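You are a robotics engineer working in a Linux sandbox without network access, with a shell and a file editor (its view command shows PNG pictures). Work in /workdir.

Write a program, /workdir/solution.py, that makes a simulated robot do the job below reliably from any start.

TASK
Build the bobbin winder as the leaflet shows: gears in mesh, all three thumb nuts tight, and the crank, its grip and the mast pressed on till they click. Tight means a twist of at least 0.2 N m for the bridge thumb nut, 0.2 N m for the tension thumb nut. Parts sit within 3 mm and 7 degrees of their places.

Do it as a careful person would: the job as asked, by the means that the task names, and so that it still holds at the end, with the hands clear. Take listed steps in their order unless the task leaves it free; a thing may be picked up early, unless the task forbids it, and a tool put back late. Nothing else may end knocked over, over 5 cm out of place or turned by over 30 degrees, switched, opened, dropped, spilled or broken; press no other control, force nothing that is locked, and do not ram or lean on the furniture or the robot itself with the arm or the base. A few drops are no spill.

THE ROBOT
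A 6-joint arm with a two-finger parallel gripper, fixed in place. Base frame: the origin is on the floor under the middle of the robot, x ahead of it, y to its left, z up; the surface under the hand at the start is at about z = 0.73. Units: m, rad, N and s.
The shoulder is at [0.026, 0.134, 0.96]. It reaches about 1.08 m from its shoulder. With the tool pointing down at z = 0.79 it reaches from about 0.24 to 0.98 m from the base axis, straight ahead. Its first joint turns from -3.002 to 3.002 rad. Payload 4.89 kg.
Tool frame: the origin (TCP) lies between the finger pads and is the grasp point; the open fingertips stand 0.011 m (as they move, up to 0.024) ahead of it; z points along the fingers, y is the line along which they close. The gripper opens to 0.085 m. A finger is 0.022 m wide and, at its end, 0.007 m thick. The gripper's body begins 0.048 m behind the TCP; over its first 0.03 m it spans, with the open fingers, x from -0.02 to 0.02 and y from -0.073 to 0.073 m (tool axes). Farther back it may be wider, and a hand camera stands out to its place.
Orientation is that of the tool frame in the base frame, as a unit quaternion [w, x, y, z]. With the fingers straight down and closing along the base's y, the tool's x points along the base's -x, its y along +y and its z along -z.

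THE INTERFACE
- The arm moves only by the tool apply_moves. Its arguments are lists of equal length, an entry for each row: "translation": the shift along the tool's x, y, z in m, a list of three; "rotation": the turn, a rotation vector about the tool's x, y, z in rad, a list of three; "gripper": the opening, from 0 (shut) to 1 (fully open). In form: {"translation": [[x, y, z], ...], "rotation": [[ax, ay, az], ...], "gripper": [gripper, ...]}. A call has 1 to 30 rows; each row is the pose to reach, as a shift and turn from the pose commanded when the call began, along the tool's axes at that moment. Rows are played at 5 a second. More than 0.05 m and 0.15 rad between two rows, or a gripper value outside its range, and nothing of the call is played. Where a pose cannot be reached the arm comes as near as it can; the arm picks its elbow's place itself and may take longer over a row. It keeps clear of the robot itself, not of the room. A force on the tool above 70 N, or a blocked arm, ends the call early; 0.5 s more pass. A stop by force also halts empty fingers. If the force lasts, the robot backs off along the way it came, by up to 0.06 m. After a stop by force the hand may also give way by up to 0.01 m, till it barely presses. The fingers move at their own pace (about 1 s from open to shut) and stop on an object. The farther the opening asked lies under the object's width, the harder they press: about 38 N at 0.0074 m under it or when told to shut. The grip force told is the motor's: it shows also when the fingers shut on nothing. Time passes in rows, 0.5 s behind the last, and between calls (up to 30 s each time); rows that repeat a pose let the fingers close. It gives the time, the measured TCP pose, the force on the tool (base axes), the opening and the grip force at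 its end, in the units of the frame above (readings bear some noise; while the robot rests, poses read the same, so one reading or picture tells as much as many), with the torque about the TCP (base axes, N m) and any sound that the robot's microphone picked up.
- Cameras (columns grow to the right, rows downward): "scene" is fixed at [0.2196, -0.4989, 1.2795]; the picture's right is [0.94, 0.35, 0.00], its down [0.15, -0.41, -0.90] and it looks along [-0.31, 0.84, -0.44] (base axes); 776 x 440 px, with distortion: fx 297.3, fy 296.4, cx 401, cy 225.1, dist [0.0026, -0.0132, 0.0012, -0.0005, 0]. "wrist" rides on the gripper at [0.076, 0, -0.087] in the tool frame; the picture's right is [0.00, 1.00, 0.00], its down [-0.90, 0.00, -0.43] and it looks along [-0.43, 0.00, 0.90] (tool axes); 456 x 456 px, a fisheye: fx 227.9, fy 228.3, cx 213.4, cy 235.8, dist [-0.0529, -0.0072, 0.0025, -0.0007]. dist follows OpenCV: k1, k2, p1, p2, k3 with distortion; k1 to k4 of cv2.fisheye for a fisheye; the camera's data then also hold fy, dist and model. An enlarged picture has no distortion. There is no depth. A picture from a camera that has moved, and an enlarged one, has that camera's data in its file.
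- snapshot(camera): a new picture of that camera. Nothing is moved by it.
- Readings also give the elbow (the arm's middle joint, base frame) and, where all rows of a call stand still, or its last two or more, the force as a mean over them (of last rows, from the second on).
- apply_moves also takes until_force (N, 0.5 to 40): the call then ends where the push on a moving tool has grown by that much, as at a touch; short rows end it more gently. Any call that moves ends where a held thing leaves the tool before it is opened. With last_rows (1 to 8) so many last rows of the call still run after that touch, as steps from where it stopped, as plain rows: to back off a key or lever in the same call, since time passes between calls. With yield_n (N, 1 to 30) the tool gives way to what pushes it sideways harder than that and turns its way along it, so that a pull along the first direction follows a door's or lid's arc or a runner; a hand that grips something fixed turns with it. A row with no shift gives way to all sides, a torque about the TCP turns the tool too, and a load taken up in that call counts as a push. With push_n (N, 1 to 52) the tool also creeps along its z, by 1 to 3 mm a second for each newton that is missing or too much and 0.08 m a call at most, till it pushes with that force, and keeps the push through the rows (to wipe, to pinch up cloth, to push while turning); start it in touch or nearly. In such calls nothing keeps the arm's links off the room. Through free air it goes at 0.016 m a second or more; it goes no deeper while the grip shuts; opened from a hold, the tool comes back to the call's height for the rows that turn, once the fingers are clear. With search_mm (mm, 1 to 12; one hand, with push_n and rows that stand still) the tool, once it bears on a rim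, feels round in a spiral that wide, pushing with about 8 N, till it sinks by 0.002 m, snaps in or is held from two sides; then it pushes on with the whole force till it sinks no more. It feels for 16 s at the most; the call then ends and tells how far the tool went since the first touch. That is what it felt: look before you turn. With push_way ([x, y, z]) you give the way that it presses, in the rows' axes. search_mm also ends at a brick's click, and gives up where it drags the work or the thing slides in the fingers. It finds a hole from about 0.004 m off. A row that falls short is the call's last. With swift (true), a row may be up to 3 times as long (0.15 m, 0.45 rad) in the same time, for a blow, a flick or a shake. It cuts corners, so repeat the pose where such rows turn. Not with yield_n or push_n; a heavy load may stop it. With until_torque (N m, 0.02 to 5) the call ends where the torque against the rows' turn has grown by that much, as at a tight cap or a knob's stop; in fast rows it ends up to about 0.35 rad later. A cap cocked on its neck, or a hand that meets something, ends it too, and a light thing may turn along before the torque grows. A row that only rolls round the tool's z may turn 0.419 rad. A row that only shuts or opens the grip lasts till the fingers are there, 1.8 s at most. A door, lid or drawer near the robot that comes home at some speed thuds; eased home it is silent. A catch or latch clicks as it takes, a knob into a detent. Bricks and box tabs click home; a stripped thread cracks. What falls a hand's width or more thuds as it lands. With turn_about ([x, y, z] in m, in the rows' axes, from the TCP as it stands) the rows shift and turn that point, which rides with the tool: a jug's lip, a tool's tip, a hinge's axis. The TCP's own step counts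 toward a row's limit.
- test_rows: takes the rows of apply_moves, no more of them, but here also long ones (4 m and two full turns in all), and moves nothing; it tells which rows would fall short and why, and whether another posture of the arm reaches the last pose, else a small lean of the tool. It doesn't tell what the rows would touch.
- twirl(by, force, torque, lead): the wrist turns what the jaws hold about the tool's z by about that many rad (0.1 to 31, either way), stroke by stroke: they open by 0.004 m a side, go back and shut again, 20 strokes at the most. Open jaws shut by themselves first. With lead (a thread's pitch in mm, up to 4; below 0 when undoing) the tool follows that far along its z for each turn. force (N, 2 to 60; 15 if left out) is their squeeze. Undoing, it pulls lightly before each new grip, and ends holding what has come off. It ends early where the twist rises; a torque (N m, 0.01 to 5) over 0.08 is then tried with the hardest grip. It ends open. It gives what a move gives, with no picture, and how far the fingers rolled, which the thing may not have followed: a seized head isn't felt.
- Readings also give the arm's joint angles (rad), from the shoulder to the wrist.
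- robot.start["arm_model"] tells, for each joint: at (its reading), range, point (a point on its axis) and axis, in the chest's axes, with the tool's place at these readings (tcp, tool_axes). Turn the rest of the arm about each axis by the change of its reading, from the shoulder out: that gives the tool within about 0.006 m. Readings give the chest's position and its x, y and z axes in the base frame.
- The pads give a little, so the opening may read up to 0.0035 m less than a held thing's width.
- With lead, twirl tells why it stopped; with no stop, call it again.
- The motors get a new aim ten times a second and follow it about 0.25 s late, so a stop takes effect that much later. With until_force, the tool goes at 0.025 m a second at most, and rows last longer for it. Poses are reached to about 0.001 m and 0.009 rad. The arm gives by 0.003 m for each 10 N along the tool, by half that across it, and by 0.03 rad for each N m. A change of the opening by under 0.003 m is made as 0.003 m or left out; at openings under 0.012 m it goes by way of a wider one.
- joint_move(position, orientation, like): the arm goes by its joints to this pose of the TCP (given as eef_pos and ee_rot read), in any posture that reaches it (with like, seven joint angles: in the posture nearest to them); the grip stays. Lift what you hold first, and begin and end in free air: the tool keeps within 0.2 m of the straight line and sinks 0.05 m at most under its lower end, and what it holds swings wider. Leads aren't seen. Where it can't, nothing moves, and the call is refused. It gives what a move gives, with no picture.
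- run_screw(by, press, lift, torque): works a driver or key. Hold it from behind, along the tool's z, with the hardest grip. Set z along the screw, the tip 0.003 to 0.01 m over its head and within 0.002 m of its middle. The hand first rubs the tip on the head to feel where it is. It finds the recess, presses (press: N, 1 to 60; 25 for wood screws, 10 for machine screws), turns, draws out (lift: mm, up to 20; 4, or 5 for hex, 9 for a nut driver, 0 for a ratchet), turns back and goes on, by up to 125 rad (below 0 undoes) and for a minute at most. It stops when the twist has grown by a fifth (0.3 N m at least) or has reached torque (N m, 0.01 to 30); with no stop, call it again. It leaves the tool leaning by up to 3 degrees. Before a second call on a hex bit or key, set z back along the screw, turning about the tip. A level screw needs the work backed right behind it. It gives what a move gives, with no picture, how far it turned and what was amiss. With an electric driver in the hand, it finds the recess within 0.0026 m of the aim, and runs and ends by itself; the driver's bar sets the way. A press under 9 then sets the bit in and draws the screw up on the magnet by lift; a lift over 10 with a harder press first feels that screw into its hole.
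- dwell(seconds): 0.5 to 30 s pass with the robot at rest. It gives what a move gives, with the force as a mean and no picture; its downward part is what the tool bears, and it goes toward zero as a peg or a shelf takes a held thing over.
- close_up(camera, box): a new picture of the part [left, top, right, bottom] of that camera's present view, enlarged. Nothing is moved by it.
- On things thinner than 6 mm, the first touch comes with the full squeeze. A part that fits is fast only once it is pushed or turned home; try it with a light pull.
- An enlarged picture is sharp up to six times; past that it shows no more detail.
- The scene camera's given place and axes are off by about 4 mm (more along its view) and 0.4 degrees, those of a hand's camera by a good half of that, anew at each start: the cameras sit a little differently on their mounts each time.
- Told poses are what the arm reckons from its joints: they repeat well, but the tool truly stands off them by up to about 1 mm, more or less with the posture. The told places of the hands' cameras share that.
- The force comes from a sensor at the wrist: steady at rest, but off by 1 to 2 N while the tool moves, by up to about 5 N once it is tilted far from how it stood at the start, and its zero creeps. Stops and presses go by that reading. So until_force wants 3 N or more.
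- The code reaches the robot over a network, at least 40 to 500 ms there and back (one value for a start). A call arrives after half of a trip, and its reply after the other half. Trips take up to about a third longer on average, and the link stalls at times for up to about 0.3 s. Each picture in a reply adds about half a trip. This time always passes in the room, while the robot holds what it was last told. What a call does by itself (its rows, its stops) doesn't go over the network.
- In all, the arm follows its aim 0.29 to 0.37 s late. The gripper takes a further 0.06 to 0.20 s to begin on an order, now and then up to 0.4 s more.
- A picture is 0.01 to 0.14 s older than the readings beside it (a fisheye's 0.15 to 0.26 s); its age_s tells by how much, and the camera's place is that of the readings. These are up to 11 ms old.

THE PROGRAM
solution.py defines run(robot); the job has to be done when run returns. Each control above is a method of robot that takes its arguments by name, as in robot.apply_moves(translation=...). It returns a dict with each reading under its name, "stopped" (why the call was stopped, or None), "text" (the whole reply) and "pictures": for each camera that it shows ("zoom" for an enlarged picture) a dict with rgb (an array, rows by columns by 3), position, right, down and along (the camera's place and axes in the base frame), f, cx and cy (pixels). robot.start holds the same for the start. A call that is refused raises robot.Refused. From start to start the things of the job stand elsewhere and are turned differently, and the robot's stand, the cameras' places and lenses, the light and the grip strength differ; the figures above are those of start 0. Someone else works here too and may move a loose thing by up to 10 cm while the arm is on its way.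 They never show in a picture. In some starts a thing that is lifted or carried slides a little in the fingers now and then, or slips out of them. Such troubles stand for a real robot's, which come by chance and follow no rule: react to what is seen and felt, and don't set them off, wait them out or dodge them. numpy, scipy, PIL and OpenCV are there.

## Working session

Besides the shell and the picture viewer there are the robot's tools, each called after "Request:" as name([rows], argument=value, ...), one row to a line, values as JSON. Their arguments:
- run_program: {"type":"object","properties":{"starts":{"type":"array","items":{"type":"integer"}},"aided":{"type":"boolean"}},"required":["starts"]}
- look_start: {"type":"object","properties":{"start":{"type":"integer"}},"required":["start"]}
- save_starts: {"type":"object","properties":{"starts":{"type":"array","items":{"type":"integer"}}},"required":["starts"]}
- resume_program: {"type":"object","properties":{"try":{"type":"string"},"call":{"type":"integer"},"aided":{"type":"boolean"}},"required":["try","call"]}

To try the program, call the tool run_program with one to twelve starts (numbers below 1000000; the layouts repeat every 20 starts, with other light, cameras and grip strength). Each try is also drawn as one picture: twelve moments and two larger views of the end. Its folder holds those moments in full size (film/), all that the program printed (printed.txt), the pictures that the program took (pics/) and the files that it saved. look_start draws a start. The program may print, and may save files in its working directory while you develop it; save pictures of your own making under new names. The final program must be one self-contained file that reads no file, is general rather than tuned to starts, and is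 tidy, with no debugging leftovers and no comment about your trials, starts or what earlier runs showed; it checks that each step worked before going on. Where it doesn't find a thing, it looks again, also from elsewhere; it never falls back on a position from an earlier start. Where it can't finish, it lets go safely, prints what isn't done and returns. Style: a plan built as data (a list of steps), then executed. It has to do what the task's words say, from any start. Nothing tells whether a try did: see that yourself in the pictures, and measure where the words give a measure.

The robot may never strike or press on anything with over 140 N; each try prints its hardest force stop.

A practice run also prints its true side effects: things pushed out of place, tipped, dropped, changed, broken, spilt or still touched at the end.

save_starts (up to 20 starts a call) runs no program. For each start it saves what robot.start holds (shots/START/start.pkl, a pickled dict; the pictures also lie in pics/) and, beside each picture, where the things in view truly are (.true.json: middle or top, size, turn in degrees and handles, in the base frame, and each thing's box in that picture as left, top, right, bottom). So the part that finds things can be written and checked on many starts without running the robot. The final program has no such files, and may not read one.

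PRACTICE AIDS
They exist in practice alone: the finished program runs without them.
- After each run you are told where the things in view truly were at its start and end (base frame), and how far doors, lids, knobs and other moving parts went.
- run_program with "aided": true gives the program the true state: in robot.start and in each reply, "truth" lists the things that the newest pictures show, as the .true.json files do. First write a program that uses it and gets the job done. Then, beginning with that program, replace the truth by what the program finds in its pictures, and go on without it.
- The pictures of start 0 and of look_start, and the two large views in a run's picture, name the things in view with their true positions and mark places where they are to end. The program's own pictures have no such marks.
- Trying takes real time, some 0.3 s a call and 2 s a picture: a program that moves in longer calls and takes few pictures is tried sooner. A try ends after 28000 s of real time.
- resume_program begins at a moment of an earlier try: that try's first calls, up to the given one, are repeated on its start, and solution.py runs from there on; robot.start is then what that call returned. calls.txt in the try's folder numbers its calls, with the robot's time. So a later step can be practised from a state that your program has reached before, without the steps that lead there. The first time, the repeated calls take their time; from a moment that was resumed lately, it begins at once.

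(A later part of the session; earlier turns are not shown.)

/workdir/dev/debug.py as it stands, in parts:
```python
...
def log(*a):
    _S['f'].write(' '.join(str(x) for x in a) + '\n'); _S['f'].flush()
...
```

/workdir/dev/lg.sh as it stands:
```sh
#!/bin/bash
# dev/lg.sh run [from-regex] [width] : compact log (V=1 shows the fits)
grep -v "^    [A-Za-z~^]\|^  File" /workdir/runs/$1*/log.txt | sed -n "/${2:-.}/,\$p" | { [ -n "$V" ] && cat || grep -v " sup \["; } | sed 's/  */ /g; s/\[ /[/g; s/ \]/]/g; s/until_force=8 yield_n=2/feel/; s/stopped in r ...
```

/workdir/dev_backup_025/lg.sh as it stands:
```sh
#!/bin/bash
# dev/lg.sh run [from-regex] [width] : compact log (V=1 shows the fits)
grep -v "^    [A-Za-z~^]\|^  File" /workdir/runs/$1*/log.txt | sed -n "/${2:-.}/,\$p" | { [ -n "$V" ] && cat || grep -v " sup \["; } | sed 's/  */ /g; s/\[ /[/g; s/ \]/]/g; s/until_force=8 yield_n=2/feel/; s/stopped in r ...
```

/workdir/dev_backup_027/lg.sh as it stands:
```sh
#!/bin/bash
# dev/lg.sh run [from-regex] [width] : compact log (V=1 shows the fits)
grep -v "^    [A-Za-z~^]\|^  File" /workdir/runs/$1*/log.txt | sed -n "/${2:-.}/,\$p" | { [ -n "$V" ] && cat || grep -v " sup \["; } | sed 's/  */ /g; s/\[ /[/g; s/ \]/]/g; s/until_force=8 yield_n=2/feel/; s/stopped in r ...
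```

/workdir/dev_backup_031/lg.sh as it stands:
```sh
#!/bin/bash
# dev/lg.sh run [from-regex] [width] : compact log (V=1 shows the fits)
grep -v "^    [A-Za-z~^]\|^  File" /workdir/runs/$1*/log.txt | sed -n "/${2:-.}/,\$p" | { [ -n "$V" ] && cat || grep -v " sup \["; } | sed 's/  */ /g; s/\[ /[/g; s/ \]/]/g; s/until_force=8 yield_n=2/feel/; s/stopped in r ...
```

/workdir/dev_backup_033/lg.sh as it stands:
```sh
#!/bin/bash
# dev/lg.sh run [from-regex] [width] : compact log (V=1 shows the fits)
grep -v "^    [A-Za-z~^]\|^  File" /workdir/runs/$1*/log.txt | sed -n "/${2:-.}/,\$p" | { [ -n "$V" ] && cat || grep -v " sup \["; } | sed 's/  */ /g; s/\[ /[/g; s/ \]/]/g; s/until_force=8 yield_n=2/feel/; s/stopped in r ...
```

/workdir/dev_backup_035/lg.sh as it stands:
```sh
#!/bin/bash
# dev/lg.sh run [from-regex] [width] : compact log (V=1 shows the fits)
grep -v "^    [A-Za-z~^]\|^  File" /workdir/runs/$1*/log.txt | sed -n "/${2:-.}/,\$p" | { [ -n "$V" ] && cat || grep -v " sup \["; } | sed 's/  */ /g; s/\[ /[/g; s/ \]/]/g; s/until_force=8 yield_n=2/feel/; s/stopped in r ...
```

Request:
run_program(starts=[88,98,100,101,102,103,104,105,106,107,109,110])

```text
start 88: the program ran to its end; ended at 1514 s after 450 calls; force stops 0; side effects: none; picture: runs/037_start88/film.png
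truly, at the start (base frame, m): winder base middle [0.542, 0.369, 0.765], turned -118.0 degrees; large gear middle [0.858, 0.247, 0.762], turned -72.0 degrees; middle gear middle [0.765, 0.225, 0.748], turned -49.0 degrees; spindle gear middle [0.837, 0.138, 0.755], turned -106.0 degrees; bridge spacer middle [0.585, 0.149, 0.737], turned 25.0 degrees; bridge spacer middle [0.753, 0.175, 0.744], turned 49.0 degrees; gear bridge middle [0.713, 0.266, 0.748], turned 41.0 degrees; bare steel bobbin middle [0.18, 0.595, 0.743], turned 164.0 degrees; tension disc middle [0.302, 0.592, 0.747], turned -45.0 degrees; tension disc middle [0.353, 0.541, 0.747], turned -45.0 degrees; tension felt middle [0.251, 0.643, 0.747], turned -45.0 degrees; tension spring middle [0.346, 0.762, 0.744], turned -90.0 degrees; cone holder middle [0.308, 0.682, 0.753], turned -45.0 degrees; small thread cone middle [0.536, 0.725, 0.769], turned 44.0 degrees; bridge thumb nut middle [0.785, 0.109, 0.744], turned -49.0 degrees; bridge thumb nut middle [0.187, 0.54, 0.74], turned -154.0 degrees
truly, at the end (base frame, m): winder base middle [0.541, 0.369, 0.765], turned -118.0 degrees; large gear middle [0.508, 0.305, 0.772], turned -27.0 degrees; middle gear middle [0.533, 0.353, 0.758], turned -100.0 degrees; spindle gear middle [0.547, 0.38, 0.765], turned -82.0 degrees; gear bridge middle [0.522, 0.332, 0.763], turned -118.0 degrees; bare steel bobbin middle [0.548, 0.379, 0.774], turned 132.0 degrees; tension disc middle [0.553, 0.476, 0.767], turned -61.0 degrees; tension disc middle [0.552, 0.477, 0.762], turned -55.0 degrees; tension felt middle [0.552, 0.476, 0.758], turned -68.0 degrees; tension spring middle [0.552, 0.476, 0.776], turned -122.0 degrees; cone holder middle [0.622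, 0.454, 0.762], turned -74.0 degrees; small thread cone middle [0.622, 0.454, 0.789], turned 33.0 degrees; bridge thumb nut middle [0.563, 0.41, 0.773], turned 12.0 degrees; bridge thumb nut middle [0.482, 0.256, 0.773], turned 155.0 degrees; winder crank middle [0.5, 0.288, 0.8], turned -117.0 degrees; crank grip middle [0.491, 0.271, 0.813], turned 10.0 degrees
The bobbin winder is built.

start 98: the program ran to its end; ended at 1445 s after 492 calls; force stops 0; side effects: none; picture: runs/037_start98/film.png
truly, at the start (base frame, m): winder base middle [0.371, 0.453, 0.765], turned 63.0 degrees; large gear middle [0.676, 0.274, 0.762], turned -37.0 degrees; middle gear middle [0.442, 0.229, 0.741], turned 64.0 degrees; spindle gear middle [0.709, 0.203, 0.755], turned -179.0 degrees; bridge spacer middle [0.575, 0.11, 0.744], turned -147.0 degrees; bridge spacer middle [0.483, 0.14, 0.744], turned 122.0 degrees; gear bridge middle [0.547, 0.249, 0.748], turned 53.0 degrees; bare steel bobbin middle [0.185, 0.796, 0.736], turned -34.0 degrees; tension disc middle [0.161, 0.592, 0.747], turned -45.0 degrees; tension disc middle [0.211, 0.541, 0.747], turned -45.0 degrees; tension felt middle [0.11, 0.643, 0.747], turned -45.0 degrees; tension spring middle [0.205, 0.652, 0.744], turned 158.0 degrees; cone holder middle [0.08, 0.595, 0.753], turned -135.0 degrees; small thread cone middle [0.286, 0.792, 0.769], turned -27.0 degrees; bridge thumb nut middle [0.597, 0.051, 0.744], turned -140.0 degrees; bridge thumb nut middle [0.151, 0.488, 0.744], turned 101.0 degrees
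truly, at the end (base frame, m): winder base middle [0.371, 0.453, 0.765], turned 63.0 degrees; large gear middle [0.404, 0.518, 0.772], turned -29.0 degrees; middle gear middle [0.38, 0.469, 0.758], turned 30.0 degrees; spindle gear middle [0.366, 0.443, 0.765], turned -158.0 degrees; gear bridge middle [0.39, 0.49, 0.763], turned 63.0 degrees; bare steel bobbin middle [0.367, 0.443, 0.774], turned -112.0 degrees; tension disc middle [0.362, 0.346, 0.767], turned -68.0 degrees; tension disc middle [0.362, 0.346, 0.762], turned -69.0 degrees; tension felt middle [0.362, 0.346, 0.758], turned -122.0 degrees; tension spring middle [0.362, 0.347, 0.776], turned 128.0 degrees; cone holder middle [0.292, 0.368, 0.762], turned -144.0 degrees; small thread cone middle [0.292, 0.369, 0.789], turned -53.0 degrees; bridge thumb nut middle [0.35, 0.412, 0.773], turned 84.0 degrees; winder crank middle [0.413, 0.534, 0.8], turned 61.0 degrees; crank grip middle [0.423, 0.551, 0.813], turned -109.0 degrees; tension thumb nut middle [0.361, 0.346, 0.791], turned 166.0 degrees
left thumb nut: the left thumb nut is not fast
tension thumb nut: the part slipped out of the fingers
The bobbin winder is built.

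start 100: the program ran to its end; ended at 1578 s after 504 calls; force stops 0; side effects: none; picture: runs/037_start100/film.png
truly, at the start (base frame, m): winder base middle [0.403, 0.361, 0.765], turned 82.0 degrees; large gear middle [0.733, 0.154, 0.762], turned -16.0 degrees; middle gear middle [0.571, 0.105, 0.748], turned -119.0 degrees; spindle gear middle [0.664, 0.103, 0.755], turned -45.0 degrees; bridge spacer middle [0.531, 0.23, 0.737], turned -24.0 degrees; bridge spacer middle [0.444, 0.146, 0.737], turned -52.0 degrees; gear bridge middle [0.564, 0.186, 0.748], turned 45.0 degrees; bare steel bobbin middle [0.203, 0.564, 0.743], turned -44.0 degrees; tension disc middle [0.153, 0.52, 0.747], turned -46.0 degrees; tension disc middle [0.203, 0.468, 0.747], turned -46.0 degrees; tension felt middle [0.102, 0.571, 0.747], turned -46.0 degrees; tension spring middle [0.082, 0.479, 0.744], turned 119.0 degrees; cone holder middle [0.159, 0.61, 0.753], turned -46.0 degrees; small thread cone middle [0.339, 0.746, 0.769], turned 59.0 degrees; bridge thumb nut middle [0.649, 0.017, 0.744], turned 13.0 degrees; bridge thumb nut middle [0.243, 0.514, 0.744], turned -94.0 degrees
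truly, at the end (base frame, m): winder base middle [0.402, 0.36, 0.765], turned 82.0 degrees; large gear middle [0.413, 0.432, 0.772], turned -10.0 degrees; middle gear middle [0.405, 0.378, 0.758], turned -111.0 degrees; spindle gear middle [0.401, 0.349, 0.765], turned -19.0 degrees; gear bridge middle [0.408, 0.4, 0.763], turned 82.0 degrees; bare steel bobbin middle [0.401, 0.349, 0.774], turned -95.0 degrees; tension disc middle [0.428, 0.256, 0.762], turned -102.0 degrees; tension disc middle [0.427, 0.256, 0.767], turned -93.0 degrees; tension felt middle [0.427, 0.256, 0.758], turned -94.0 degrees; tension spring middle [0.428, 0.255, 0.776], turned 57.0 degrees; cone holder middle [0.355, 0.254, 0.762], turned -78.0 degrees; small thread cone middle [0.355, 0.254, 0.789], turned 17.0 degrees; bridge thumb nut middle [0.396, 0.315, 0.773], turned 25.0 degrees; bridge thumb nut middle [0.421, 0.487, 0.773], turned -129.0 degrees; winder crank middle [0.416, 0.45, 0.8], turned 80.0 degrees; crank grip middle [0.419, 0.469, 0.813], turned -173.0 degrees
The bobbin winder is built.

start 101: the program ran to its end; ended at 1453 s after 439 calls; force stops 0; side effects: none; picture: runs/037_start101/film.png
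truly, at the start (base frame, m): winder base middle [0.452, 0.395, 0.765], turned 59.0 degrees; large gear middle [0.755, 0.259, 0.762], turned 117.0 degrees; middle gear middle [0.657, 0.244, 0.748], turned -48.0 degrees; spindle gear middle [0.698, 0.207, 0.755], turned 19.0 degrees; bridge spacer middle [0.542, 0.168, 0.744], turned -115.0 degrees; bridge spacer middle [0.642, 0.169, 0.744], turned -48.0 degrees; gear bridge middle [0.604, 0.285, 0.748], turned 42.0 degrees; bare steel bobbin middle [0.223, 0.84, 0.736], turned -95.0 degrees; tension disc middle [0.196, 0.627, 0.747], turned -45.0 degrees; tension disc middle [0.247, 0.576, 0.747], turned -45.0 degrees; tension felt middle [0.145, 0.678, 0.747], turned -45.0 degrees; tension spring middle [0.279, 0.606, 0.744], turned 149.0 degrees; cone holder middle [0.202, 0.718, 0.753], turned -45.0 degrees; small thread cone middle [0.312, 0.755, 0.776], turned -141.0 degrees; bridge thumb nut middle [0.723, 0.145, 0.744], turned 59.0 degrees; bridge thumb nut middle [0.313, 0.642, 0.744], turned -170.0 degrees
truly, at the end (base frame, m): winder base middle [0.452, 0.394, 0.765], turned 59.0 degrees; large gear middle [0.489, 0.457, 0.772], turned 150.0 degrees; middle gear middle [0.461, 0.41, 0.758], turned -65.0 degrees; spindle gear middle [0.446, 0.384, 0.765], turned 40.0 degrees; gear bridge middle [0.473, 0.43, 0.763], turned 60.0 degrees; bare steel bobbin middle [0.447, 0.384, 0.774], turned -154.0 degrees; tension disc middle [0.436, 0.288, 0.767], turned -90.0 degrees; tension disc middle [0.436, 0.288, 0.762], turned -88.0 degrees; tension felt middle [0.436, 0.288, 0.758], turned -94.0 degrees; tension spring middle [0.436, 0.289, 0.776], turned 126.0 degrees; cone holder middle [0.368, 0.314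, 0.762], turned -82.0 degrees; small thread cone middle [0.368, 0.315, 0.789], turned -177.0 degrees; bridge thumb nut middle [0.517, 0.505, 0.773], turned 80.0 degrees; bridge thumb nut middle [0.429, 0.355, 0.773], turned 143.0 degrees; winder crank middle [0.499, 0.473, 0.8], turned 60.0 degrees; crank grip middle [0.508, 0.49, 0.813], turned 70.0 degrees
The bobbin winder is built.

start 102: the program ran to its end; ended at 1421 s after 434 calls; force stops 0; side effects: none; picture: runs/037_start102/film.png
truly, at the start (base frame, m): winder base middle [0.436, 0.374, 0.765], turned 74.0 degrees; large gear middle [0.724, 0.219, 0.762], turned -43.0 degrees; middle gear middle [0.639, 0.117, 0.748], turned -112.0 degrees; spindle gear middle [0.695, 0.098, 0.755], turned -126.0 degrees; bridge spacer middle [0.571, 0.277, 0.737], turned -145.0 degrees; bridge spacer middle [0.53, 0.112, 0.744], turned 169.0 degrees; gear bridge middle [0.605, 0.215, 0.748], turned 47.0 degrees; bare steel bobbin middle [0.263, 0.557, 0.743], turned 87.0 degrees; tension disc middle [0.196, 0.556, 0.747], turned -45.0 degrees; tension disc middle [0.247, 0.506, 0.747], turned -45.0 degrees; tension felt middle [0.145, 0.607, 0.747], turned -45.0 degrees; tension spring middle [0.291, 0.631, 0.744], turned 35.0 degrees; cone holder middle [0.202, 0.647, 0.753], turned -45.0 degrees; small thread cone middle [0.431, 0.714, 0.769], turned 29.0 degrees; bridge thumb nut middle [0.814, 0.181, 0.744], turned 32.0 degrees; bridge thumb nut middle [0.188, 0.719, 0.74], turned 75.0 degrees
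truly, at the end (base frame, m): winder base middle [0.436, 0.374, 0.765], turned 74.0 degrees; large gear middle [0.456, 0.444, 0.772], turned -16.0 degrees; middle gear middle [0.441, 0.392, 0.758], turned -104.0 degrees; spindle gear middle [0.433, 0.363, 0.765], turned -108.0 degrees; gear bridge middle [0.448, 0.414, 0.763], turned 74.0 degrees; bare steel bobbin middle [0.434, 0.363, 0.774], turned 3.0 degrees; tension disc middle [0.448, 0.267, 0.762], turned -94.0 degrees; tension disc middle [0.448, 0.268, 0.767], turned -81.0 degrees; tension felt middle [0.448, 0.268, 0.758], turned -101.0 degrees; tension spring middle [0.448, 0.267, 0.776], turned -4.0 degrees; cone holder middle [0.375, 0.275, 0.762], turned -87.0 degrees; small thread cone middle [0.375, 0.277, 0.789], turned -2.0 degrees; bridge thumb nut middle [0.424, 0.33, 0.773], turned -20.0 degrees; bridge thumb nut middle [0.471, 0.498, 0.773], turned -90.0 degrees; winder crank middle [0.461, 0.462, 0.8], turned 74.0 degrees; crank grip middle [0.466, 0.481, 0.813], turned 54.0 degrees
The bobbin winder is built.

start 103: the program ran to its end; ended at 1496 s after 427 calls; force stops 0; side effects: none; picture: runs/037_start103/film.png
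truly, at the start (base frame, m): winder base middle [0.376, 0.397, 0.765], turned 145.0 degrees; large gear middle [0.705, 0.238, 0.762], turned -63.0 degrees; middle gear middle [0.606, 0.215, 0.748], turned -42.0 degrees; spindle gear middle [0.654, 0.172, 0.755], turned -42.0 degrees; bridge spacer middle [0.558, 0.175, 0.744], turned -42.0 degrees; bridge spacer middle [0.6, 0.138, 0.744], turned -42.0 degrees; gear bridge middle [0.549, 0.25, 0.748], turned 48.0 degrees; bare steel bobbin middle [0.03, 0.594, 0.743], turned -115.0 degrees; tension disc middle [0.161, 0.592, 0.747], turned -45.0 degrees; tension disc middle [0.211, 0.541, 0.747], turned -45.0 degrees; tension felt middle [0.11, 0.643, 0.747], turned -45.0 degrees; tension spring middle [0.186, 0.786, 0.737], turned 91.0 degrees; cone holder middle [0.196, 0.651, 0.753], turned -94.0 degrees; small thread cone middle [0.325, 0.752, 0.769], turned -1.0 degrees; bridge thumb nut middle [0.602, 0.067, 0.744], turned 75.0 degrees; bridge thumb nut middle [0.113, 0.556, 0.744], turned 112.0 degrees
truly, at the end (base frame, m): winder base middle [0.375, 0.396, 0.765], turned 145.0 degrees; large gear middle [0.316, 0.437, 0.772], turned -36.0 degrees; middle gear middle [0.36, 0.407, 0.758], turned -10.0 degrees; spindle gear middle [0.385, 0.39, 0.765], turned 20.0 degrees; gear bridge middle [0.342, 0.42, 0.763], turned 145.0 degrees; bare steel bobbin middle [0.386, 0.39, 0.774], turned 164.0 degrees; tension disc middle [0.481, 0.372, 0.762], turned -84.0 degrees; tension disc middle [0.481, 0.372, 0.767], turned -59.0 degrees; tension felt middle [0.481, 0.372, 0.758], turned -122.0 degrees; tension spring middle [0.48, 0.372, 0.776], turned 45.0 degrees; cone holder middle [0.449, 0.306, 0.762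], turned -130.0 degrees; small thread cone middle [0.449, 0.306, 0.789], turned -34.0 degrees; bridge thumb nut middle [0.27, 0.469, 0.773], turned 64.0 degrees; bridge thumb nut middle [0.413, 0.37, 0.773], turned 80.0 degrees; winder crank middle [0.3, 0.449, 0.8], turned 144.0 degrees; crank grip middle [0.285, 0.46, 0.813], turned 47.0 degrees
The bobbin winder is built.

start 104: the program ran to its end; ended at 1319 s after 474 calls; force stops 0; side effects: none; picture: runs/037_start104/film.png
truly, at the start (base frame, m): winder base middle [0.42, 0.494, 0.765], turned 31.0 degrees; large gear middle [0.781, 0.358, 0.762], turned 134.0 degrees; middle gear middle [0.67, 0.268, 0.748], turned -59.0 degrees; spindle gear middle [0.768, 0.248, 0.755], turned 75.0 degrees; bridge spacer middle [0.552, 0.324, 0.737], turned 143.0 degrees; bridge spacer middle [0.624, 0.384, 0.737], turned 32.0 degrees; gear bridge middle [0.659, 0.339, 0.748], turned 43.0 degrees; bare steel bobbin middle [0.221, 0.617, 0.743], turned -110.0 degrees; tension disc middle [0.231, 0.663, 0.747], turned -45.0 degrees; tension disc middle [0.282, 0.612, 0.747], turned -45.0 degrees; tension felt middle [0.18, 0.713, 0.747], turned -45.0 degrees; cone holder middle [0.237, 0.753, 0.753], turned -45.0 degrees; small thread cone middle [0.42, 0.802, 0.769], turned -61.0 degrees; bridge thumb nut middle [0.737, 0.184, 0.744], turned -47.0 degrees; bridge thumb nut middle [0.147, 0.58, 0.74], turned -168.0 degrees; winder crank middle [0.485, 0.255, 0.743], turned 73.0 degrees
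truly, at the end (base frame, m): winder base middle [0.419, 0.494, 0.765], turned 31.0 degrees; large gear middle [0.481, 0.532, 0.772], turned 122.0 degrees; middle gear middle [0.434, 0.503, 0.758], turned -9.0 degrees; spindle gear middle [0.409, 0.488, 0.765], turned 121.0 degrees; gear bridge middle [0.454, 0.516, 0.763], turned 31.0 degrees; bare steel bobbin middle [0.41, 0.488, 0.774], turned 7.0 degrees; tension disc middle [0.355, 0.409, 0.767], turned -76.0 degrees; tension disc middle [0.355, 0.408, 0.762], turned -60.0 degrees; tension felt middle [0.355, 0.408, 0.758], turned -79.0 degrees; tension spring middle [0.354, 0.408, 0.776], turned -119.0 degrees; cone holder middle [0.307, 0.463, 0.762], turned -64.0 degrees; small thread cone middle [0.308, 0.464, 0.789], turned -74.0 degrees; bridge thumb nut middle [0.38, 0.47, 0.773], turned -11.0 degrees; bridge thumb nut middle [0.529, 0.561, 0.773], turned 141.0 degrees; winder crank middle [0.497, 0.542, 0.8], turned 32.0 degrees; crank grip middle [0.513, 0.552, 0.813], turned -176.0 degrees
The bobbin winder is built.

start 105: the program ran to its end; ended at 1402 s after 444 calls; force stops 0; side effects: none; picture: runs/037_start105/film.png
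truly, at the start (base frame, m): winder base middle [0.538, 0.358, 0.765], turned -129.0 degrees; large gear middle [0.825, 0.232, 0.762], turned -48.0 degrees; middle gear middle [0.753, 0.168, 0.748], turned 68.0 degrees; spindle gear middle [0.893, 0.175, 0.755], turned -171.0 degrees; bridge spacer middle [0.602, 0.226, 0.737], turned 27.0 degrees; bridge spacer middle [0.69, 0.164, 0.744], turned -81.0 degrees; gear bridge middle [0.694, 0.232, 0.748], turned 42.0 degrees; bare steel bobbin middle [0.327, 0.585, 0.743], turned -158.0 degrees; tension disc middle [0.267, 0.556, 0.747], turned -45.0 degrees; tension disc middle [0.317, 0.506, 0.747], turned -45.0 degrees; tension felt middle [0.216, 0.607, 0.747], turned -45.0 degrees; tension spring middle [0.34, 0.752, 0.744], turned 68.0 degrees; cone holder middle [0.272, 0.647, 0.753], turned -45.0 degrees; small thread cone middle [0.419, 0.73, 0.769], turned -112.0 degrees; bridge thumb nut middle [0.773, 0.098, 0.744], turned -51.0 degrees; bridge thumb nut middle [0.27, 0.458, 0.744], turned -45.0 degrees
truly, at the end (base frame, m): winder base middle [0.538, 0.358, 0.765], turned -129.0 degrees; large gear middle [0.493, 0.301, 0.772], turned -37.0 degrees; middle gear middle [0.527, 0.343, 0.758], turned 46.0 degrees; spindle gear middle [0.545, 0.367, 0.765], turned -148.0 degrees; gear bridge middle [0.512, 0.326, 0.763], turned -129.0 degrees; bare steel bobbin middle [0.546, 0.367, 0.774], turned 87.0 degrees; tension disc middle [0.569, 0.461, 0.767], turned -73.0 degrees; tension disc middle [0.569, 0.461, 0.762], turned -70.0 degrees; tension felt middle [0.569, 0.461, 0.758], turned -75.0 degrees; tension spring middle [0.569, 0.461, 0.776], turned 36.0 degrees; cone holder middle [0.633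, 0.426, 0.762], turned -87.0 degrees; small thread cone middle [0.634, 0.425, 0.789], turned -147.0 degrees; bridge thumb nut middle [0.566, 0.394, 0.773], turned -72.0 degrees; bridge thumb nut middle [0.458, 0.258, 0.773], turned -84.0 degrees; winder crank middle [0.481, 0.286, 0.8], turned -127.0 degrees; crank grip middle [0.47, 0.271, 0.813], turned -139.0 degrees
crank grip: the part slipped out of the fingers
The bobbin winder is built.

start 106: the program ran to its end; ended at 1336 s after 462 calls; force stops 0; side effects: none; picture: runs/037_start106/film.png
truly, at the start (base frame, m): winder base middle [0.404, 0.399, 0.765], turned -151.0 degrees; large gear middle [0.707, 0.277, 0.762], turned -47.0 degrees; middle gear middle [0.629, 0.235, 0.748], turned -47.0 degrees; spindle gear middle [0.691, 0.196, 0.755], turned 143.0 degrees; bridge spacer middle [0.59, 0.21, 0.744], turned 46.0 degrees; bridge spacer middle [0.599, 0.166, 0.744], turned -3.0 degrees; gear bridge middle [0.575, 0.275, 0.748], turned 43.0 degrees; bare steel bobbin middle [0.264, 0.647, 0.743], turned -50.0 degrees; tension disc middle [0.161, 0.592, 0.747], turned -45.0 degrees; tension disc middle [0.211, 0.541, 0.747], turned -45.0 degrees; tension felt middle [0.11, 0.643, 0.747], turned -45.0 degrees; tension spring middle [0.156, 0.536, 0.744], turned 111.0 degrees; cone holder middle [0.166, 0.682, 0.753], turned -45.0 degrees; small thread cone middle [0.348, 0.733, 0.769], turned 85.0 degrees; bridge thumb nut middle [0.674, 0.13, 0.744], turned -170.0 degrees; bridge thumb nut middle [0.223, 0.617, 0.744], turned -139.0 degrees
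truly, at the end (base frame, m): winder base middle [0.404, 0.399, 0.765], turned -151.0 degrees; large gear middle [0.341, 0.364, 0.772], turned -60.0 degrees; middle gear middle [0.388, 0.39, 0.758], turned -51.0 degrees; spindle gear middle [0.414, 0.404, 0.765], turned 147.0 degrees; gear bridge middle [0.369, 0.379, 0.763], turned -151.0 degrees; bare steel bobbin middle [0.415, 0.405, 0.774], turned -7.0 degrees; tension disc middle [0.473, 0.482, 0.762], turned -79.0 degrees; tension disc middle [0.472, 0.483, 0.767], turned -60.0 degrees; tension felt middle [0.473, 0.482, 0.758], turned -87.0 degrees; tension spring middle [0.472, 0.482, 0.776], turned 89.0 degrees; cone holder middle [0.517, 0.425, 0.762], turned -104.0 degrees; small thread cone middle [0.517, 0.426, 0.789], turned 57.0 degrees; bridge thumb nut middle [0.444, 0.421, 0.773], turned -139.0 degrees; bridge thumb nut middle [0.292, 0.337, 0.773], turned -179.0 degrees; winder crank middle [0.325, 0.354, 0.8], turned -150.0 degrees; crank grip middle [0.308, 0.344, 0.813], turned 62.0 degrees
bridge: the part slipped out of the fingers
The bobbin winder is built.

start 107: the program ran to its end; ended at 1324 s after 436 calls; force stops 0; side effects: none; picture: runs/037_start107/film.png
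truly, at the start (base frame, m): winder base middle [0.457, 0.39, 0.765], turned 68.0 degrees; large gear middle [0.72, 0.253, 0.762], turned 52.0 degrees; middle gear middle [0.659, 0.199, 0.748], turned -44.0 degrees; spindle gear middle [0.751, 0.153, 0.755], turned -32.0 degrees; bridge spacer middle [0.609, 0.162, 0.744], turned -44.0 degrees; bridge spacer middle [0.649, 0.123, 0.744], turned -44.0 degrees; gear bridge middle [0.604, 0.237, 0.748], turned 46.0 degrees; bare steel bobbin middle [0.17, 0.525, 0.743], turned 25.0 degrees; tension disc middle [0.196, 0.556, 0.747], turned -45.0 degrees; tension disc middle [0.247, 0.506, 0.747], turned -45.0 degrees; tension felt middle [0.145, 0.607, 0.747], turned -45.0 degrees; tension spring middle [0.327, 0.597, 0.744], turned 27.0 degrees; cone holder middle [0.25, 0.675, 0.753], turned -3.0 degrees; small thread cone middle [0.409, 0.749, 0.769], turned -2.0 degrees; bridge thumb nut middle [0.695, 0.142, 0.744], turned 136.0 degrees; bridge thumb nut middle [0.26, 0.56, 0.744], turned 73.0 degrees
truly, at the end (base frame, m): winder base middle [0.456, 0.39, 0.765], turned 68.0 degrees; large gear middle [0.483, 0.457, 0.772], turned 69.0 degrees; middle gear middle [0.463, 0.406, 0.758], turned -72.0 degrees; spindle gear middle [0.452, 0.379, 0.765], turned 8.0 degrees; gear bridge middle [0.471, 0.427, 0.763], turned 68.0 degrees; bare steel bobbin middle [0.452, 0.379, 0.774], turned -106.0 degrees; tension disc middle [0.456, 0.282, 0.767], turned -97.0 degrees; tension disc middle [0.457, 0.282, 0.762], turned -97.0 degrees; tension felt middle [0.457, 0.282, 0.758], turned -107.0 degrees; tension spring middle [0.457, 0.282, 0.776], turned -7.0 degrees; cone holder middle [0.386, 0.298, 0.762],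 turned -46.0 degrees; small thread cone middle [0.386, 0.297, 0.789], turned -30.0 degrees; bridge thumb nut middle [0.44, 0.347, 0.773], turned -140.0 degrees; winder crank middle [0.49, 0.475, 0.8], turned 69.0 degrees; crank grip middle [0.497, 0.493, 0.813], turned -6.0 degrees; tension thumb nut middle [0.457, 0.282, 0.791], turned 138.0 degrees
The bobbin winder is built.

start 109: the program ran to its end; ended at 1632 s after 513 calls; force stops 0; side effects: none; picture: runs/037_start109/film.png
truly, at the start (base frame, m): winder base middle [0.41, 0.504, 0.765], turned -28.0 degrees; large gear middle [0.714, 0.276, 0.762], turned 0.0 degrees; middle gear middle [0.6, 0.255, 0.748], turned -47.0 degrees; spindle gear middle [0.644, 0.208, 0.755], turned -47.0 degrees; bridge spacer middle [0.548, 0.22, 0.744], turned -47.0 degrees; bridge spacer middle [0.438, 0.219, 0.744], turned 41.0 degrees; gear bridge middle [0.547, 0.295, 0.748], turned 43.0 degrees; bare steel bobbin middle [0.035, 0.631, 0.743], turned 171.0 degrees; tension disc middle [0.125, 0.627, 0.747], turned -45.0 degrees; tension disc middle [0.176, 0.576, 0.747], turned -45.0 degrees; tension felt middle [0.074, 0.678, 0.747], turned -45.0 degrees; tension spring middle [0.181, 0.853, 0.737], turned 166.0 degrees; cone holder middle [0.131, 0.718, 0.753], turned -45.0 degrees; small thread cone middle [0.317, 0.814, 0.769], turned -71.0 degrees; bridge thumb nut middle [0.602, 0.099, 0.744], turned -141.0 degrees; bridge thumb nut middle [0.103, 0.581, 0.744], turned 108.0 degrees
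truly, at the end (base frame, m): winder base middle [0.409, 0.504, 0.765], turned -28.0 degrees; large gear middle [0.473, 0.469, 0.772], turned 61.0 degrees; middle gear middle [0.425, 0.495, 0.758], turned -44.0 degrees; spindle gear middle [0.399, 0.509, 0.765], turned 23.0 degrees; bridge spacer middle [0.369, 0.526, 0.753], turned 143.0 degrees; gear bridge middle [0.446, 0.484, 0.763], turned -28.0 degrees; bare steel bobbin middle [0.399, 0.51, 0.774], turned 152.0 degrees; tension disc middle [0.303, 0.516, 0.762], turned -66.0 degrees; tension disc middle [0.303, 0.516, 0.767], turned -70.0 degrees; tension felt middle [0.302, 0.516, 0.758], turned -66.0 degrees; tension spring middle [0.303, 0.516, 0.776], turned 149.0 degrees; cone holder middle [0.326, 0.585, 0.762], turned -73.0 degrees; small thread cone middle [0.326, 0.585, 0.789], turned -84.0 degrees; bridge thumb nut middle [0.522, 0.443, 0.773], turned -108.0 degrees; bridge thumb nut middle [0.369, 0.525, 0.773], turned 57.0 degrees; winder crank middle [0.49, 0.46, 0.8], turned -28.0 degrees
bridge: the part slipped out of the fingers
bridge: the fingers did not get hold of the bridge
The bobbin winder is built.

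start 110: the program ran to its end; ended at 1465 s after 479 calls; force stops 0; side effects: none; picture: runs/037_start110/film.png
truly, at the start (base frame, m): winder base middle [0.365, 0.525, 0.765], turned -133.0 degrees; large gear middle [0.694, 0.33, 0.762], turned -41.0 degrees; middle gear middle [0.642, 0.264, 0.748], turned 4.0 degrees; spindle gear middle [0.686, 0.207, 0.755], turned -111.0 degrees; bridge spacer middle [0.572, 0.239, 0.744], turned -41.0 degrees; bridge spacer middle [0.602, 0.219, 0.744], turned 120.0 degrees; gear bridge middle [0.563, 0.314, 0.748], turned 49.0 degrees; bare steel bobbin middle [0.01, 0.628, 0.736], turned 117.0 degrees; tension disc middle [0.161, 0.663, 0.747], turned -45.0 degrees; tension disc middle [0.211, 0.612, 0.747], turned -45.0 degrees; tension felt middle [0.11, 0.713, 0.747], turned -45.0 degrees; tension spring middle [0.264, 0.721, 0.744], turned 148.0 degrees; cone holder middle [0.197, 0.736, 0.753], turned -111.0 degrees; small thread cone middle [0.37, 0.888, 0.769], turned -84.0 degrees; bridge thumb nut middle [0.656, 0.167, 0.744], turned -41.0 degrees; bridge thumb nut middle [0.164, 0.564, 0.744], turned -45.0 degrees
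truly, at the end (base frame, m): winder base middle [0.365, 0.525, 0.765], turned -133.0 degrees; large gear middle [0.316, 0.472, 0.772], turned -43.0 degrees; middle gear middle [0.353, 0.512, 0.758], turned 27.0 degrees; spindle gear middle [0.373, 0.534, 0.765], turned -73.0 degrees; gear bridge middle [0.337, 0.496, 0.763], turned -133.0 degrees; bare steel bobbin middle [0.373, 0.534, 0.774], turned 104.0 degrees; tension disc middle [0.404, 0.626, 0.762], turned -62.0 degrees; tension disc middle [0.404, 0.626, 0.767], turned -75.0 degrees; tension felt middle [0.404, 0.626, 0.758], turned -74.0 degrees; tension spring middle [0.404, 0.626, 0.776], turned 128.0 degrees; cone holder middle [0.465, 0.586, 0.762], turned -135.0 degrees; small thread cone middle [0.465, 0.587, 0.789], turned -117.0 degrees; bridge thumb nut middle [0.396, 0.559, 0.773], turned 14.0 degrees; bridge thumb nut middle [0.278, 0.432, 0.773], turned -80.0 degrees; winder crank middle [0.303, 0.458, 0.8], turned -132.0 degrees; crank grip middle [0.29, 0.444, 0.813], turned 9.0 degrees
large gear: the part slipped out of the fingers
right thumb nut: the part slipped out of the fingers
spring: the part slipped out of the fingers
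The bobbin winder is built.
```

```bash
cd /workdir; cat > dev/chk.sh <<'E'
#!/bin/bash
# dev/chk.sh BATCH : one line per try
for f in /workdir/runs/$1_start*/log.txt; do echo $(basename $(dirname $f)) snaps $(grep -c 'heard: snap' $f) twists $(grep -c 'twist at the wrist rose' $f) leant $(grep -c leant $f) none $(grep -c 'height NONE' $f) rebase $(grep -c '^checked base' $f) reach $(grep -c 'out of reach' $f) gaps $(grep 'twist at the wrist rose' $f | sed 's/.*gap \([0-9.]*\).*/\1/') $(grep SAID $f | cut -c6-50 | tr '\n' ';'); done
E
chmod +x dev/chk.sh; dev/chk.sh 037; dev/lg.sh 037_start98 '== left thumb nut' | sed '/== right thumb nut/,$d'
```

```text
037_start100 snaps 3 twists 3 leant 0 none 0 rebase 1 reach 0 gaps 38.4 38.1 38.1 The bobbin winder is built.;
037_start101 snaps 3 twists 3 leant 0 none 0 rebase 0 reach 0 gaps 38.0 38.0 38.0 The bobbin winder is built.;
037_start102 snaps 3 twists 3 leant 0 none 0 rebase 0 reach 0 gaps 38.0 38.4 39.2 The bobbin winder is built.;
037_start103 snaps 3 twists 3 leant 0 none 0 rebase 1 reach 0 gaps 38.0 38.5 39.3 The bobbin winder is built.;
037_start104 snaps 3 twists 3 leant 0 none 0 rebase 1 reach 0 gaps 38.0 39.1 38.0 The bobbin winder is built.;
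037_start105 snaps 3 twists 3 leant 0 none 0 rebase 0 reach 0 gaps 37.8 39.4 39.4 crank grip: the part slipped out of the finge;The bobbin winder is built.;
037_start106 snaps 3 twists 3 leant 0 none 0 rebase 0 reach 0 gaps 38.0 38.4 38.0 bridge: the part slipped out of the fingers;The bobbin winder is built.;
037_start107 snaps 3 twists 3 leant 0 none 0 rebase 0 reach 0 gaps 38.1 38.4 39.2 The bobbin winder is built.;
037_start109 snaps 3 twists 3 leant 0 none 0 rebase 1 reach 0 gaps 39.1 38.4 38.0 bridge: the part slipped out of the fingers;bridge: the fingers did not get hold of the b;The bobbin winder is built.;
037_start110 snaps 3 twists 3 leant 0 none 0 rebase 0 reach 0 gaps 38.0 38.0 39.3 large gear: the part slipped out of the finge;right thumb nut: the part slipped out of the ;spring: the part slipped out of the fingers;The bobbin winder is built.;
037_start88 snaps 3 twists 3 leant 0 none 0 rebase 1 reach 0 gaps 39.7 39.2 38.4 The bobbin winder is built.;
037_start98 snaps 3 twists 3 leant 0 none 0 rebase 1 reach 0 gaps 38.1 38.1 38.1 left thumb nut: the left thumb nut is not fas;tension thumb nut: the part slipped out of th;The bobbin winder is built.;
== left thumb nut #169 t=311.4 real 451
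 grasp [151.96 488.17 737.] yaw -2.5 tilt 0.1 sc 0.53 cost 0.33 gap 36 pitch 0 roll -0.33 [0. 0. 29.47]
 measured True [151.82 488.01 737.] yaw -2.5 tilt 0.0 sc 0.50
 #175 t 323.6 z 766.4 gap 26.0 gf 51.0 F [0.2 -0.4 -0.1] Tz 0.03 
 held [-0.31 -0.36 29.64] tilt 0.2 yaw -132.5 sc 0.51
 held [-0.31 -0.39 29.65] tilt 0.2 yaw -132.3 sc 0.56
 #181 feel t 334.4 z 801.2 gap 26.0 gf 50.5 F [0.3 -1.4 -0.4] Tz 0.03 STOP: touch 
 left 5.55 side [-0.6 -0.02]
 #182 t 335.9 z 801.2 gap 36.7 gf 0.0 F [0.1 -1.1 0.1] Tz 0.02 
 height 6.04 yaw -60.0
 #187 twirl  t 408.3 z 803.2 gap 38.5 gf 0.2 F [0. -1.6 -0.4] Tz 0.01 fingers rolled: 18.5|strokes: 7
 #189 twirl  t 474.3 z 806.8 gap 0.0 gf 40.7 F [-1.3 -1.2 1.6] Tz 0.02 STOP: the grip shut on nothing fingers rolled: 12.566|strokes: 5|stopped: the grip shut on nothing
 #190 t 476.2 z 806.8 gap 36.1 gf 0.0 F [-0.5 -0.8 0.] Tz 0.02 
SAID left thumb nut: the left thumb nut is not fast
== left thumb nut #192 t=479.6 real 621
 height 1.36 yaw -60.0
 #196 twirl  t 521.9 z 800.0 gap 38.1 gf 0.0 F [-0.7 -0.8 -0.4] Tz 0.01 STOP: TWIST fingers rolled: 6.667|strokes: 5
 #197 t 523.1 z 800.0 gap 35.2 gf 0.1 F [-1. -1. -0.2] Tz 0.01 
 height -0.10 yaw -60.0
```

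View /workdir/runs/037_start109/film.png

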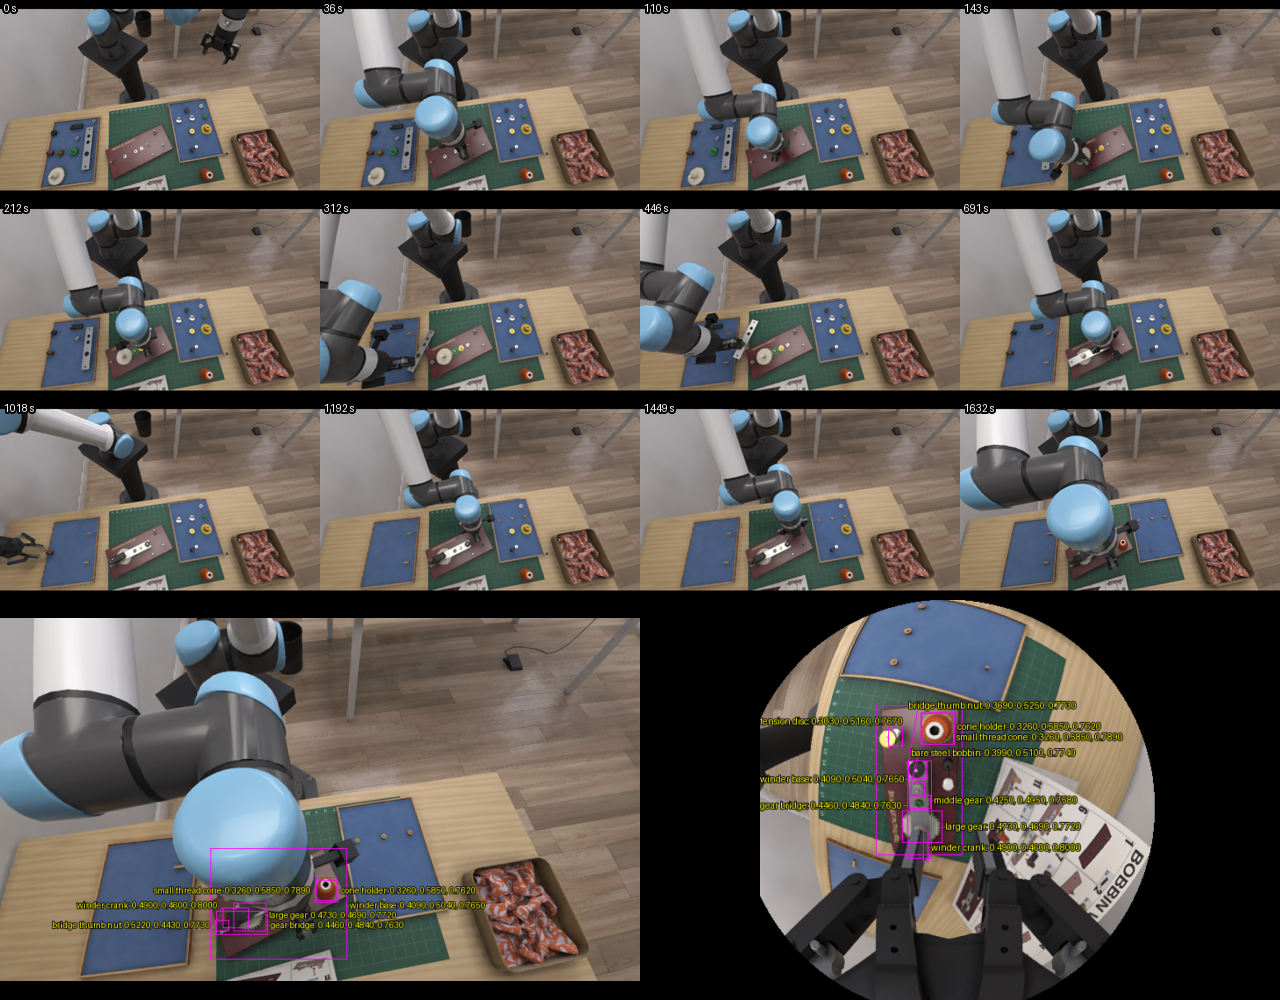

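```bash
cd /workdir && for f in runs/037_start*/log.txt; do grep -q '^checked base' $f && { echo $(dirname $f); awk '/^== /{s=$0} /^mount/{sub(/.*base/,"");print "  calibrated",$0} /^checked base/{print "  ",s,$0}' $f | sed 's/  */ /g; s/tilt.*//; s/ t=.* checked/ checked/'; }; done; ls /workdir; ls tmp | grep -i "leaf\|sheet" | head
```

```text
runs/037_start100
 calibrated [402.86 362.84 746. ] yaw 81.9 
 == crank grip #282 checked base [402.59 362.18 746. ] yaw 81.8 
runs/037_start103
 calibrated [373.92 397.34 746. ] yaw 145.3 
 == right thumb nut #161 checked base [373.87 397.32 746. ] yaw 145.3 
runs/037_start104
 calibrated [421.35 495.52 746. ] yaw 31.2 
 == cone holder #394 checked base [421.04 495.42 746. ] yaw 31.4 
runs/037_start109
 calibrated [411.57 502.84 746. ] yaw -28.5 
 == right thumb nut #246 checked base [411.53 503.25 746. ] yaw -28.4 
runs/037_start88
 calibrated [541.01 366.79 746. ] yaw -117.4 
 == right thumb nut #170 checked base [540.89 366.64 746. ] yaw -117.5 
runs/037_start98
 calibrated [372.86 455.12 746. ] yaw 62.9 
 == right thumb nut #199 checked base [372.97 454.38 746. ] yaw 62.9 
dev
dev_backup_025
dev_backup_027
dev_backup_031
dev_backup_033
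dev_backup_035
dev_backup_037
pics
runs
shots
solution.py
start0
tmp
leaf.py
```

```bash
cd /workdir; cat tmp/leaf.py | head -30; ls tmp | wc -l; ls tmp/*.png | head -40
```

```text
import runpy, json, glob, numpy as np, cv2, sys
G = runpy.run_path('/workdir/solution.py'); globals().update(G)
f = sorted(glob.glob('/workdir/runs/016_start2/pics/*wrist.png'))
print(f[:3])
f = f[1] if '000' in f[0] else f[0]
pic = json.load(open(f[:-3]+'json')); pic['rgb'] = cv2.imread(f)[..., ::-1]
view = View(pic, told_pose(pic)); yaw=np.pi/4
top = TopView([view], heading(yaw) * 0.636 + TRAY_Z * EZ, 0.7, 0.0025, yaw - np.pi / 2)
view = View(pic, told_pose(pic), white_balance(top)); print(white_balance(top)); top = TopView([view], heading(yaw) * 0.636 + TRAY_Z * EZ, 0.7, 0.0025, yaw - np.pi / 2)
b = Bench(top); b.base = upright((.43666,.37616,.746), np.radians(74.5))
for s, p in b.furniture: print(s.blocks/MM, b.frame.local(p.p)/MM, np.degrees(p.yaw-b.frame.yaw))
stud = b.base.at((.126,0,0)); print('stud', b.frame.local(stud)/MM)
sh, wh = b.furniture[0]
for roll in np.arange(-2.8,2.9,0.4):
    tool = Posture(stud+0.028*EZ, -EZ).tool(roll)
    h = hand_balls(0.026); c = np.c_[tool.at(h[:,:3]), h[:,3]]
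    pb = Posture(tool.p, tool.axis).balls
    d = sh.distance(wh.local(c[:,:3]))-c[:,3]
    print(round(roll,1), round(d.min()/MM,1), h[d.argmin()]/MM, (sh.distance(wh.local(pb[:,:3]))-pb[:,3])/MM)
cv2.imwrite('/workdir/tmp/a.png', cv2.resize(top.image[...,::-1].astype('u1'), None, fx=1.6, fy=1.6))
B = Builder.__new__(Builder); B.bench = b
for s in PLAN[:4]:
    b.mounted[s.name] = Part(s.kind, upright(np.array(s.place)*MM + [0,0,0.0007], s.yaw))
g = Grasp(Pose((0,0,0.02792), STRAIGHT_DOWN), 0.026, 0)
print(B.best_placement(PLAN[4], g, 0.3))
for a, tool in B.placements(PLAN[4], g.hold)[:12]:
    print(round(np.degrees(a)), reachable(tool), B.clearances(approach(tool, .02), .026)/MM)
147
tmp/a.png
tmp/b.png
tmp/c.png
tmp/d.png
tmp/e.png
tmp/fd_0_0.png
tmp/fd_0_1.png
tmp/fd_10_0.png
tmp/fd_10_1.png
tmp/fd_11_0.png
tmp/fd_11_1.png
tmp/fd_12_0.png
tmp/fd_12_1.png
tmp/fd_13_0.png
tmp/fd_13_1.png
tmp/fd_14_0.png
tmp/fd_14_1.png
tmp/fd_15_0.png
tmp/fd_15_1.png
tmp/fd_16_0.png
tmp/fd_16_1.png
tmp/fd_17_0.png
tmp/fd_17_1.png
tmp/fd_18_0.png
tmp/fd_18_1.png
tmp/fd_1_0.png
tmp/fd_1_1.png
tmp/fd_2_0.png
tmp/fd_2_1.png
tmp/fd_3_0.png
tmp/fd_3_1.png
tmp/fd_4_0.png
tmp/fd_4_1.png
tmp/fd_5_0.png
tmp/fd_5_1.png
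tmp/fd_6_0.png
tmp/fd_6_1.png
tmp/fd_7_0.png
tmp/fd_7_1.png
tmp/fd_8_0.png
```

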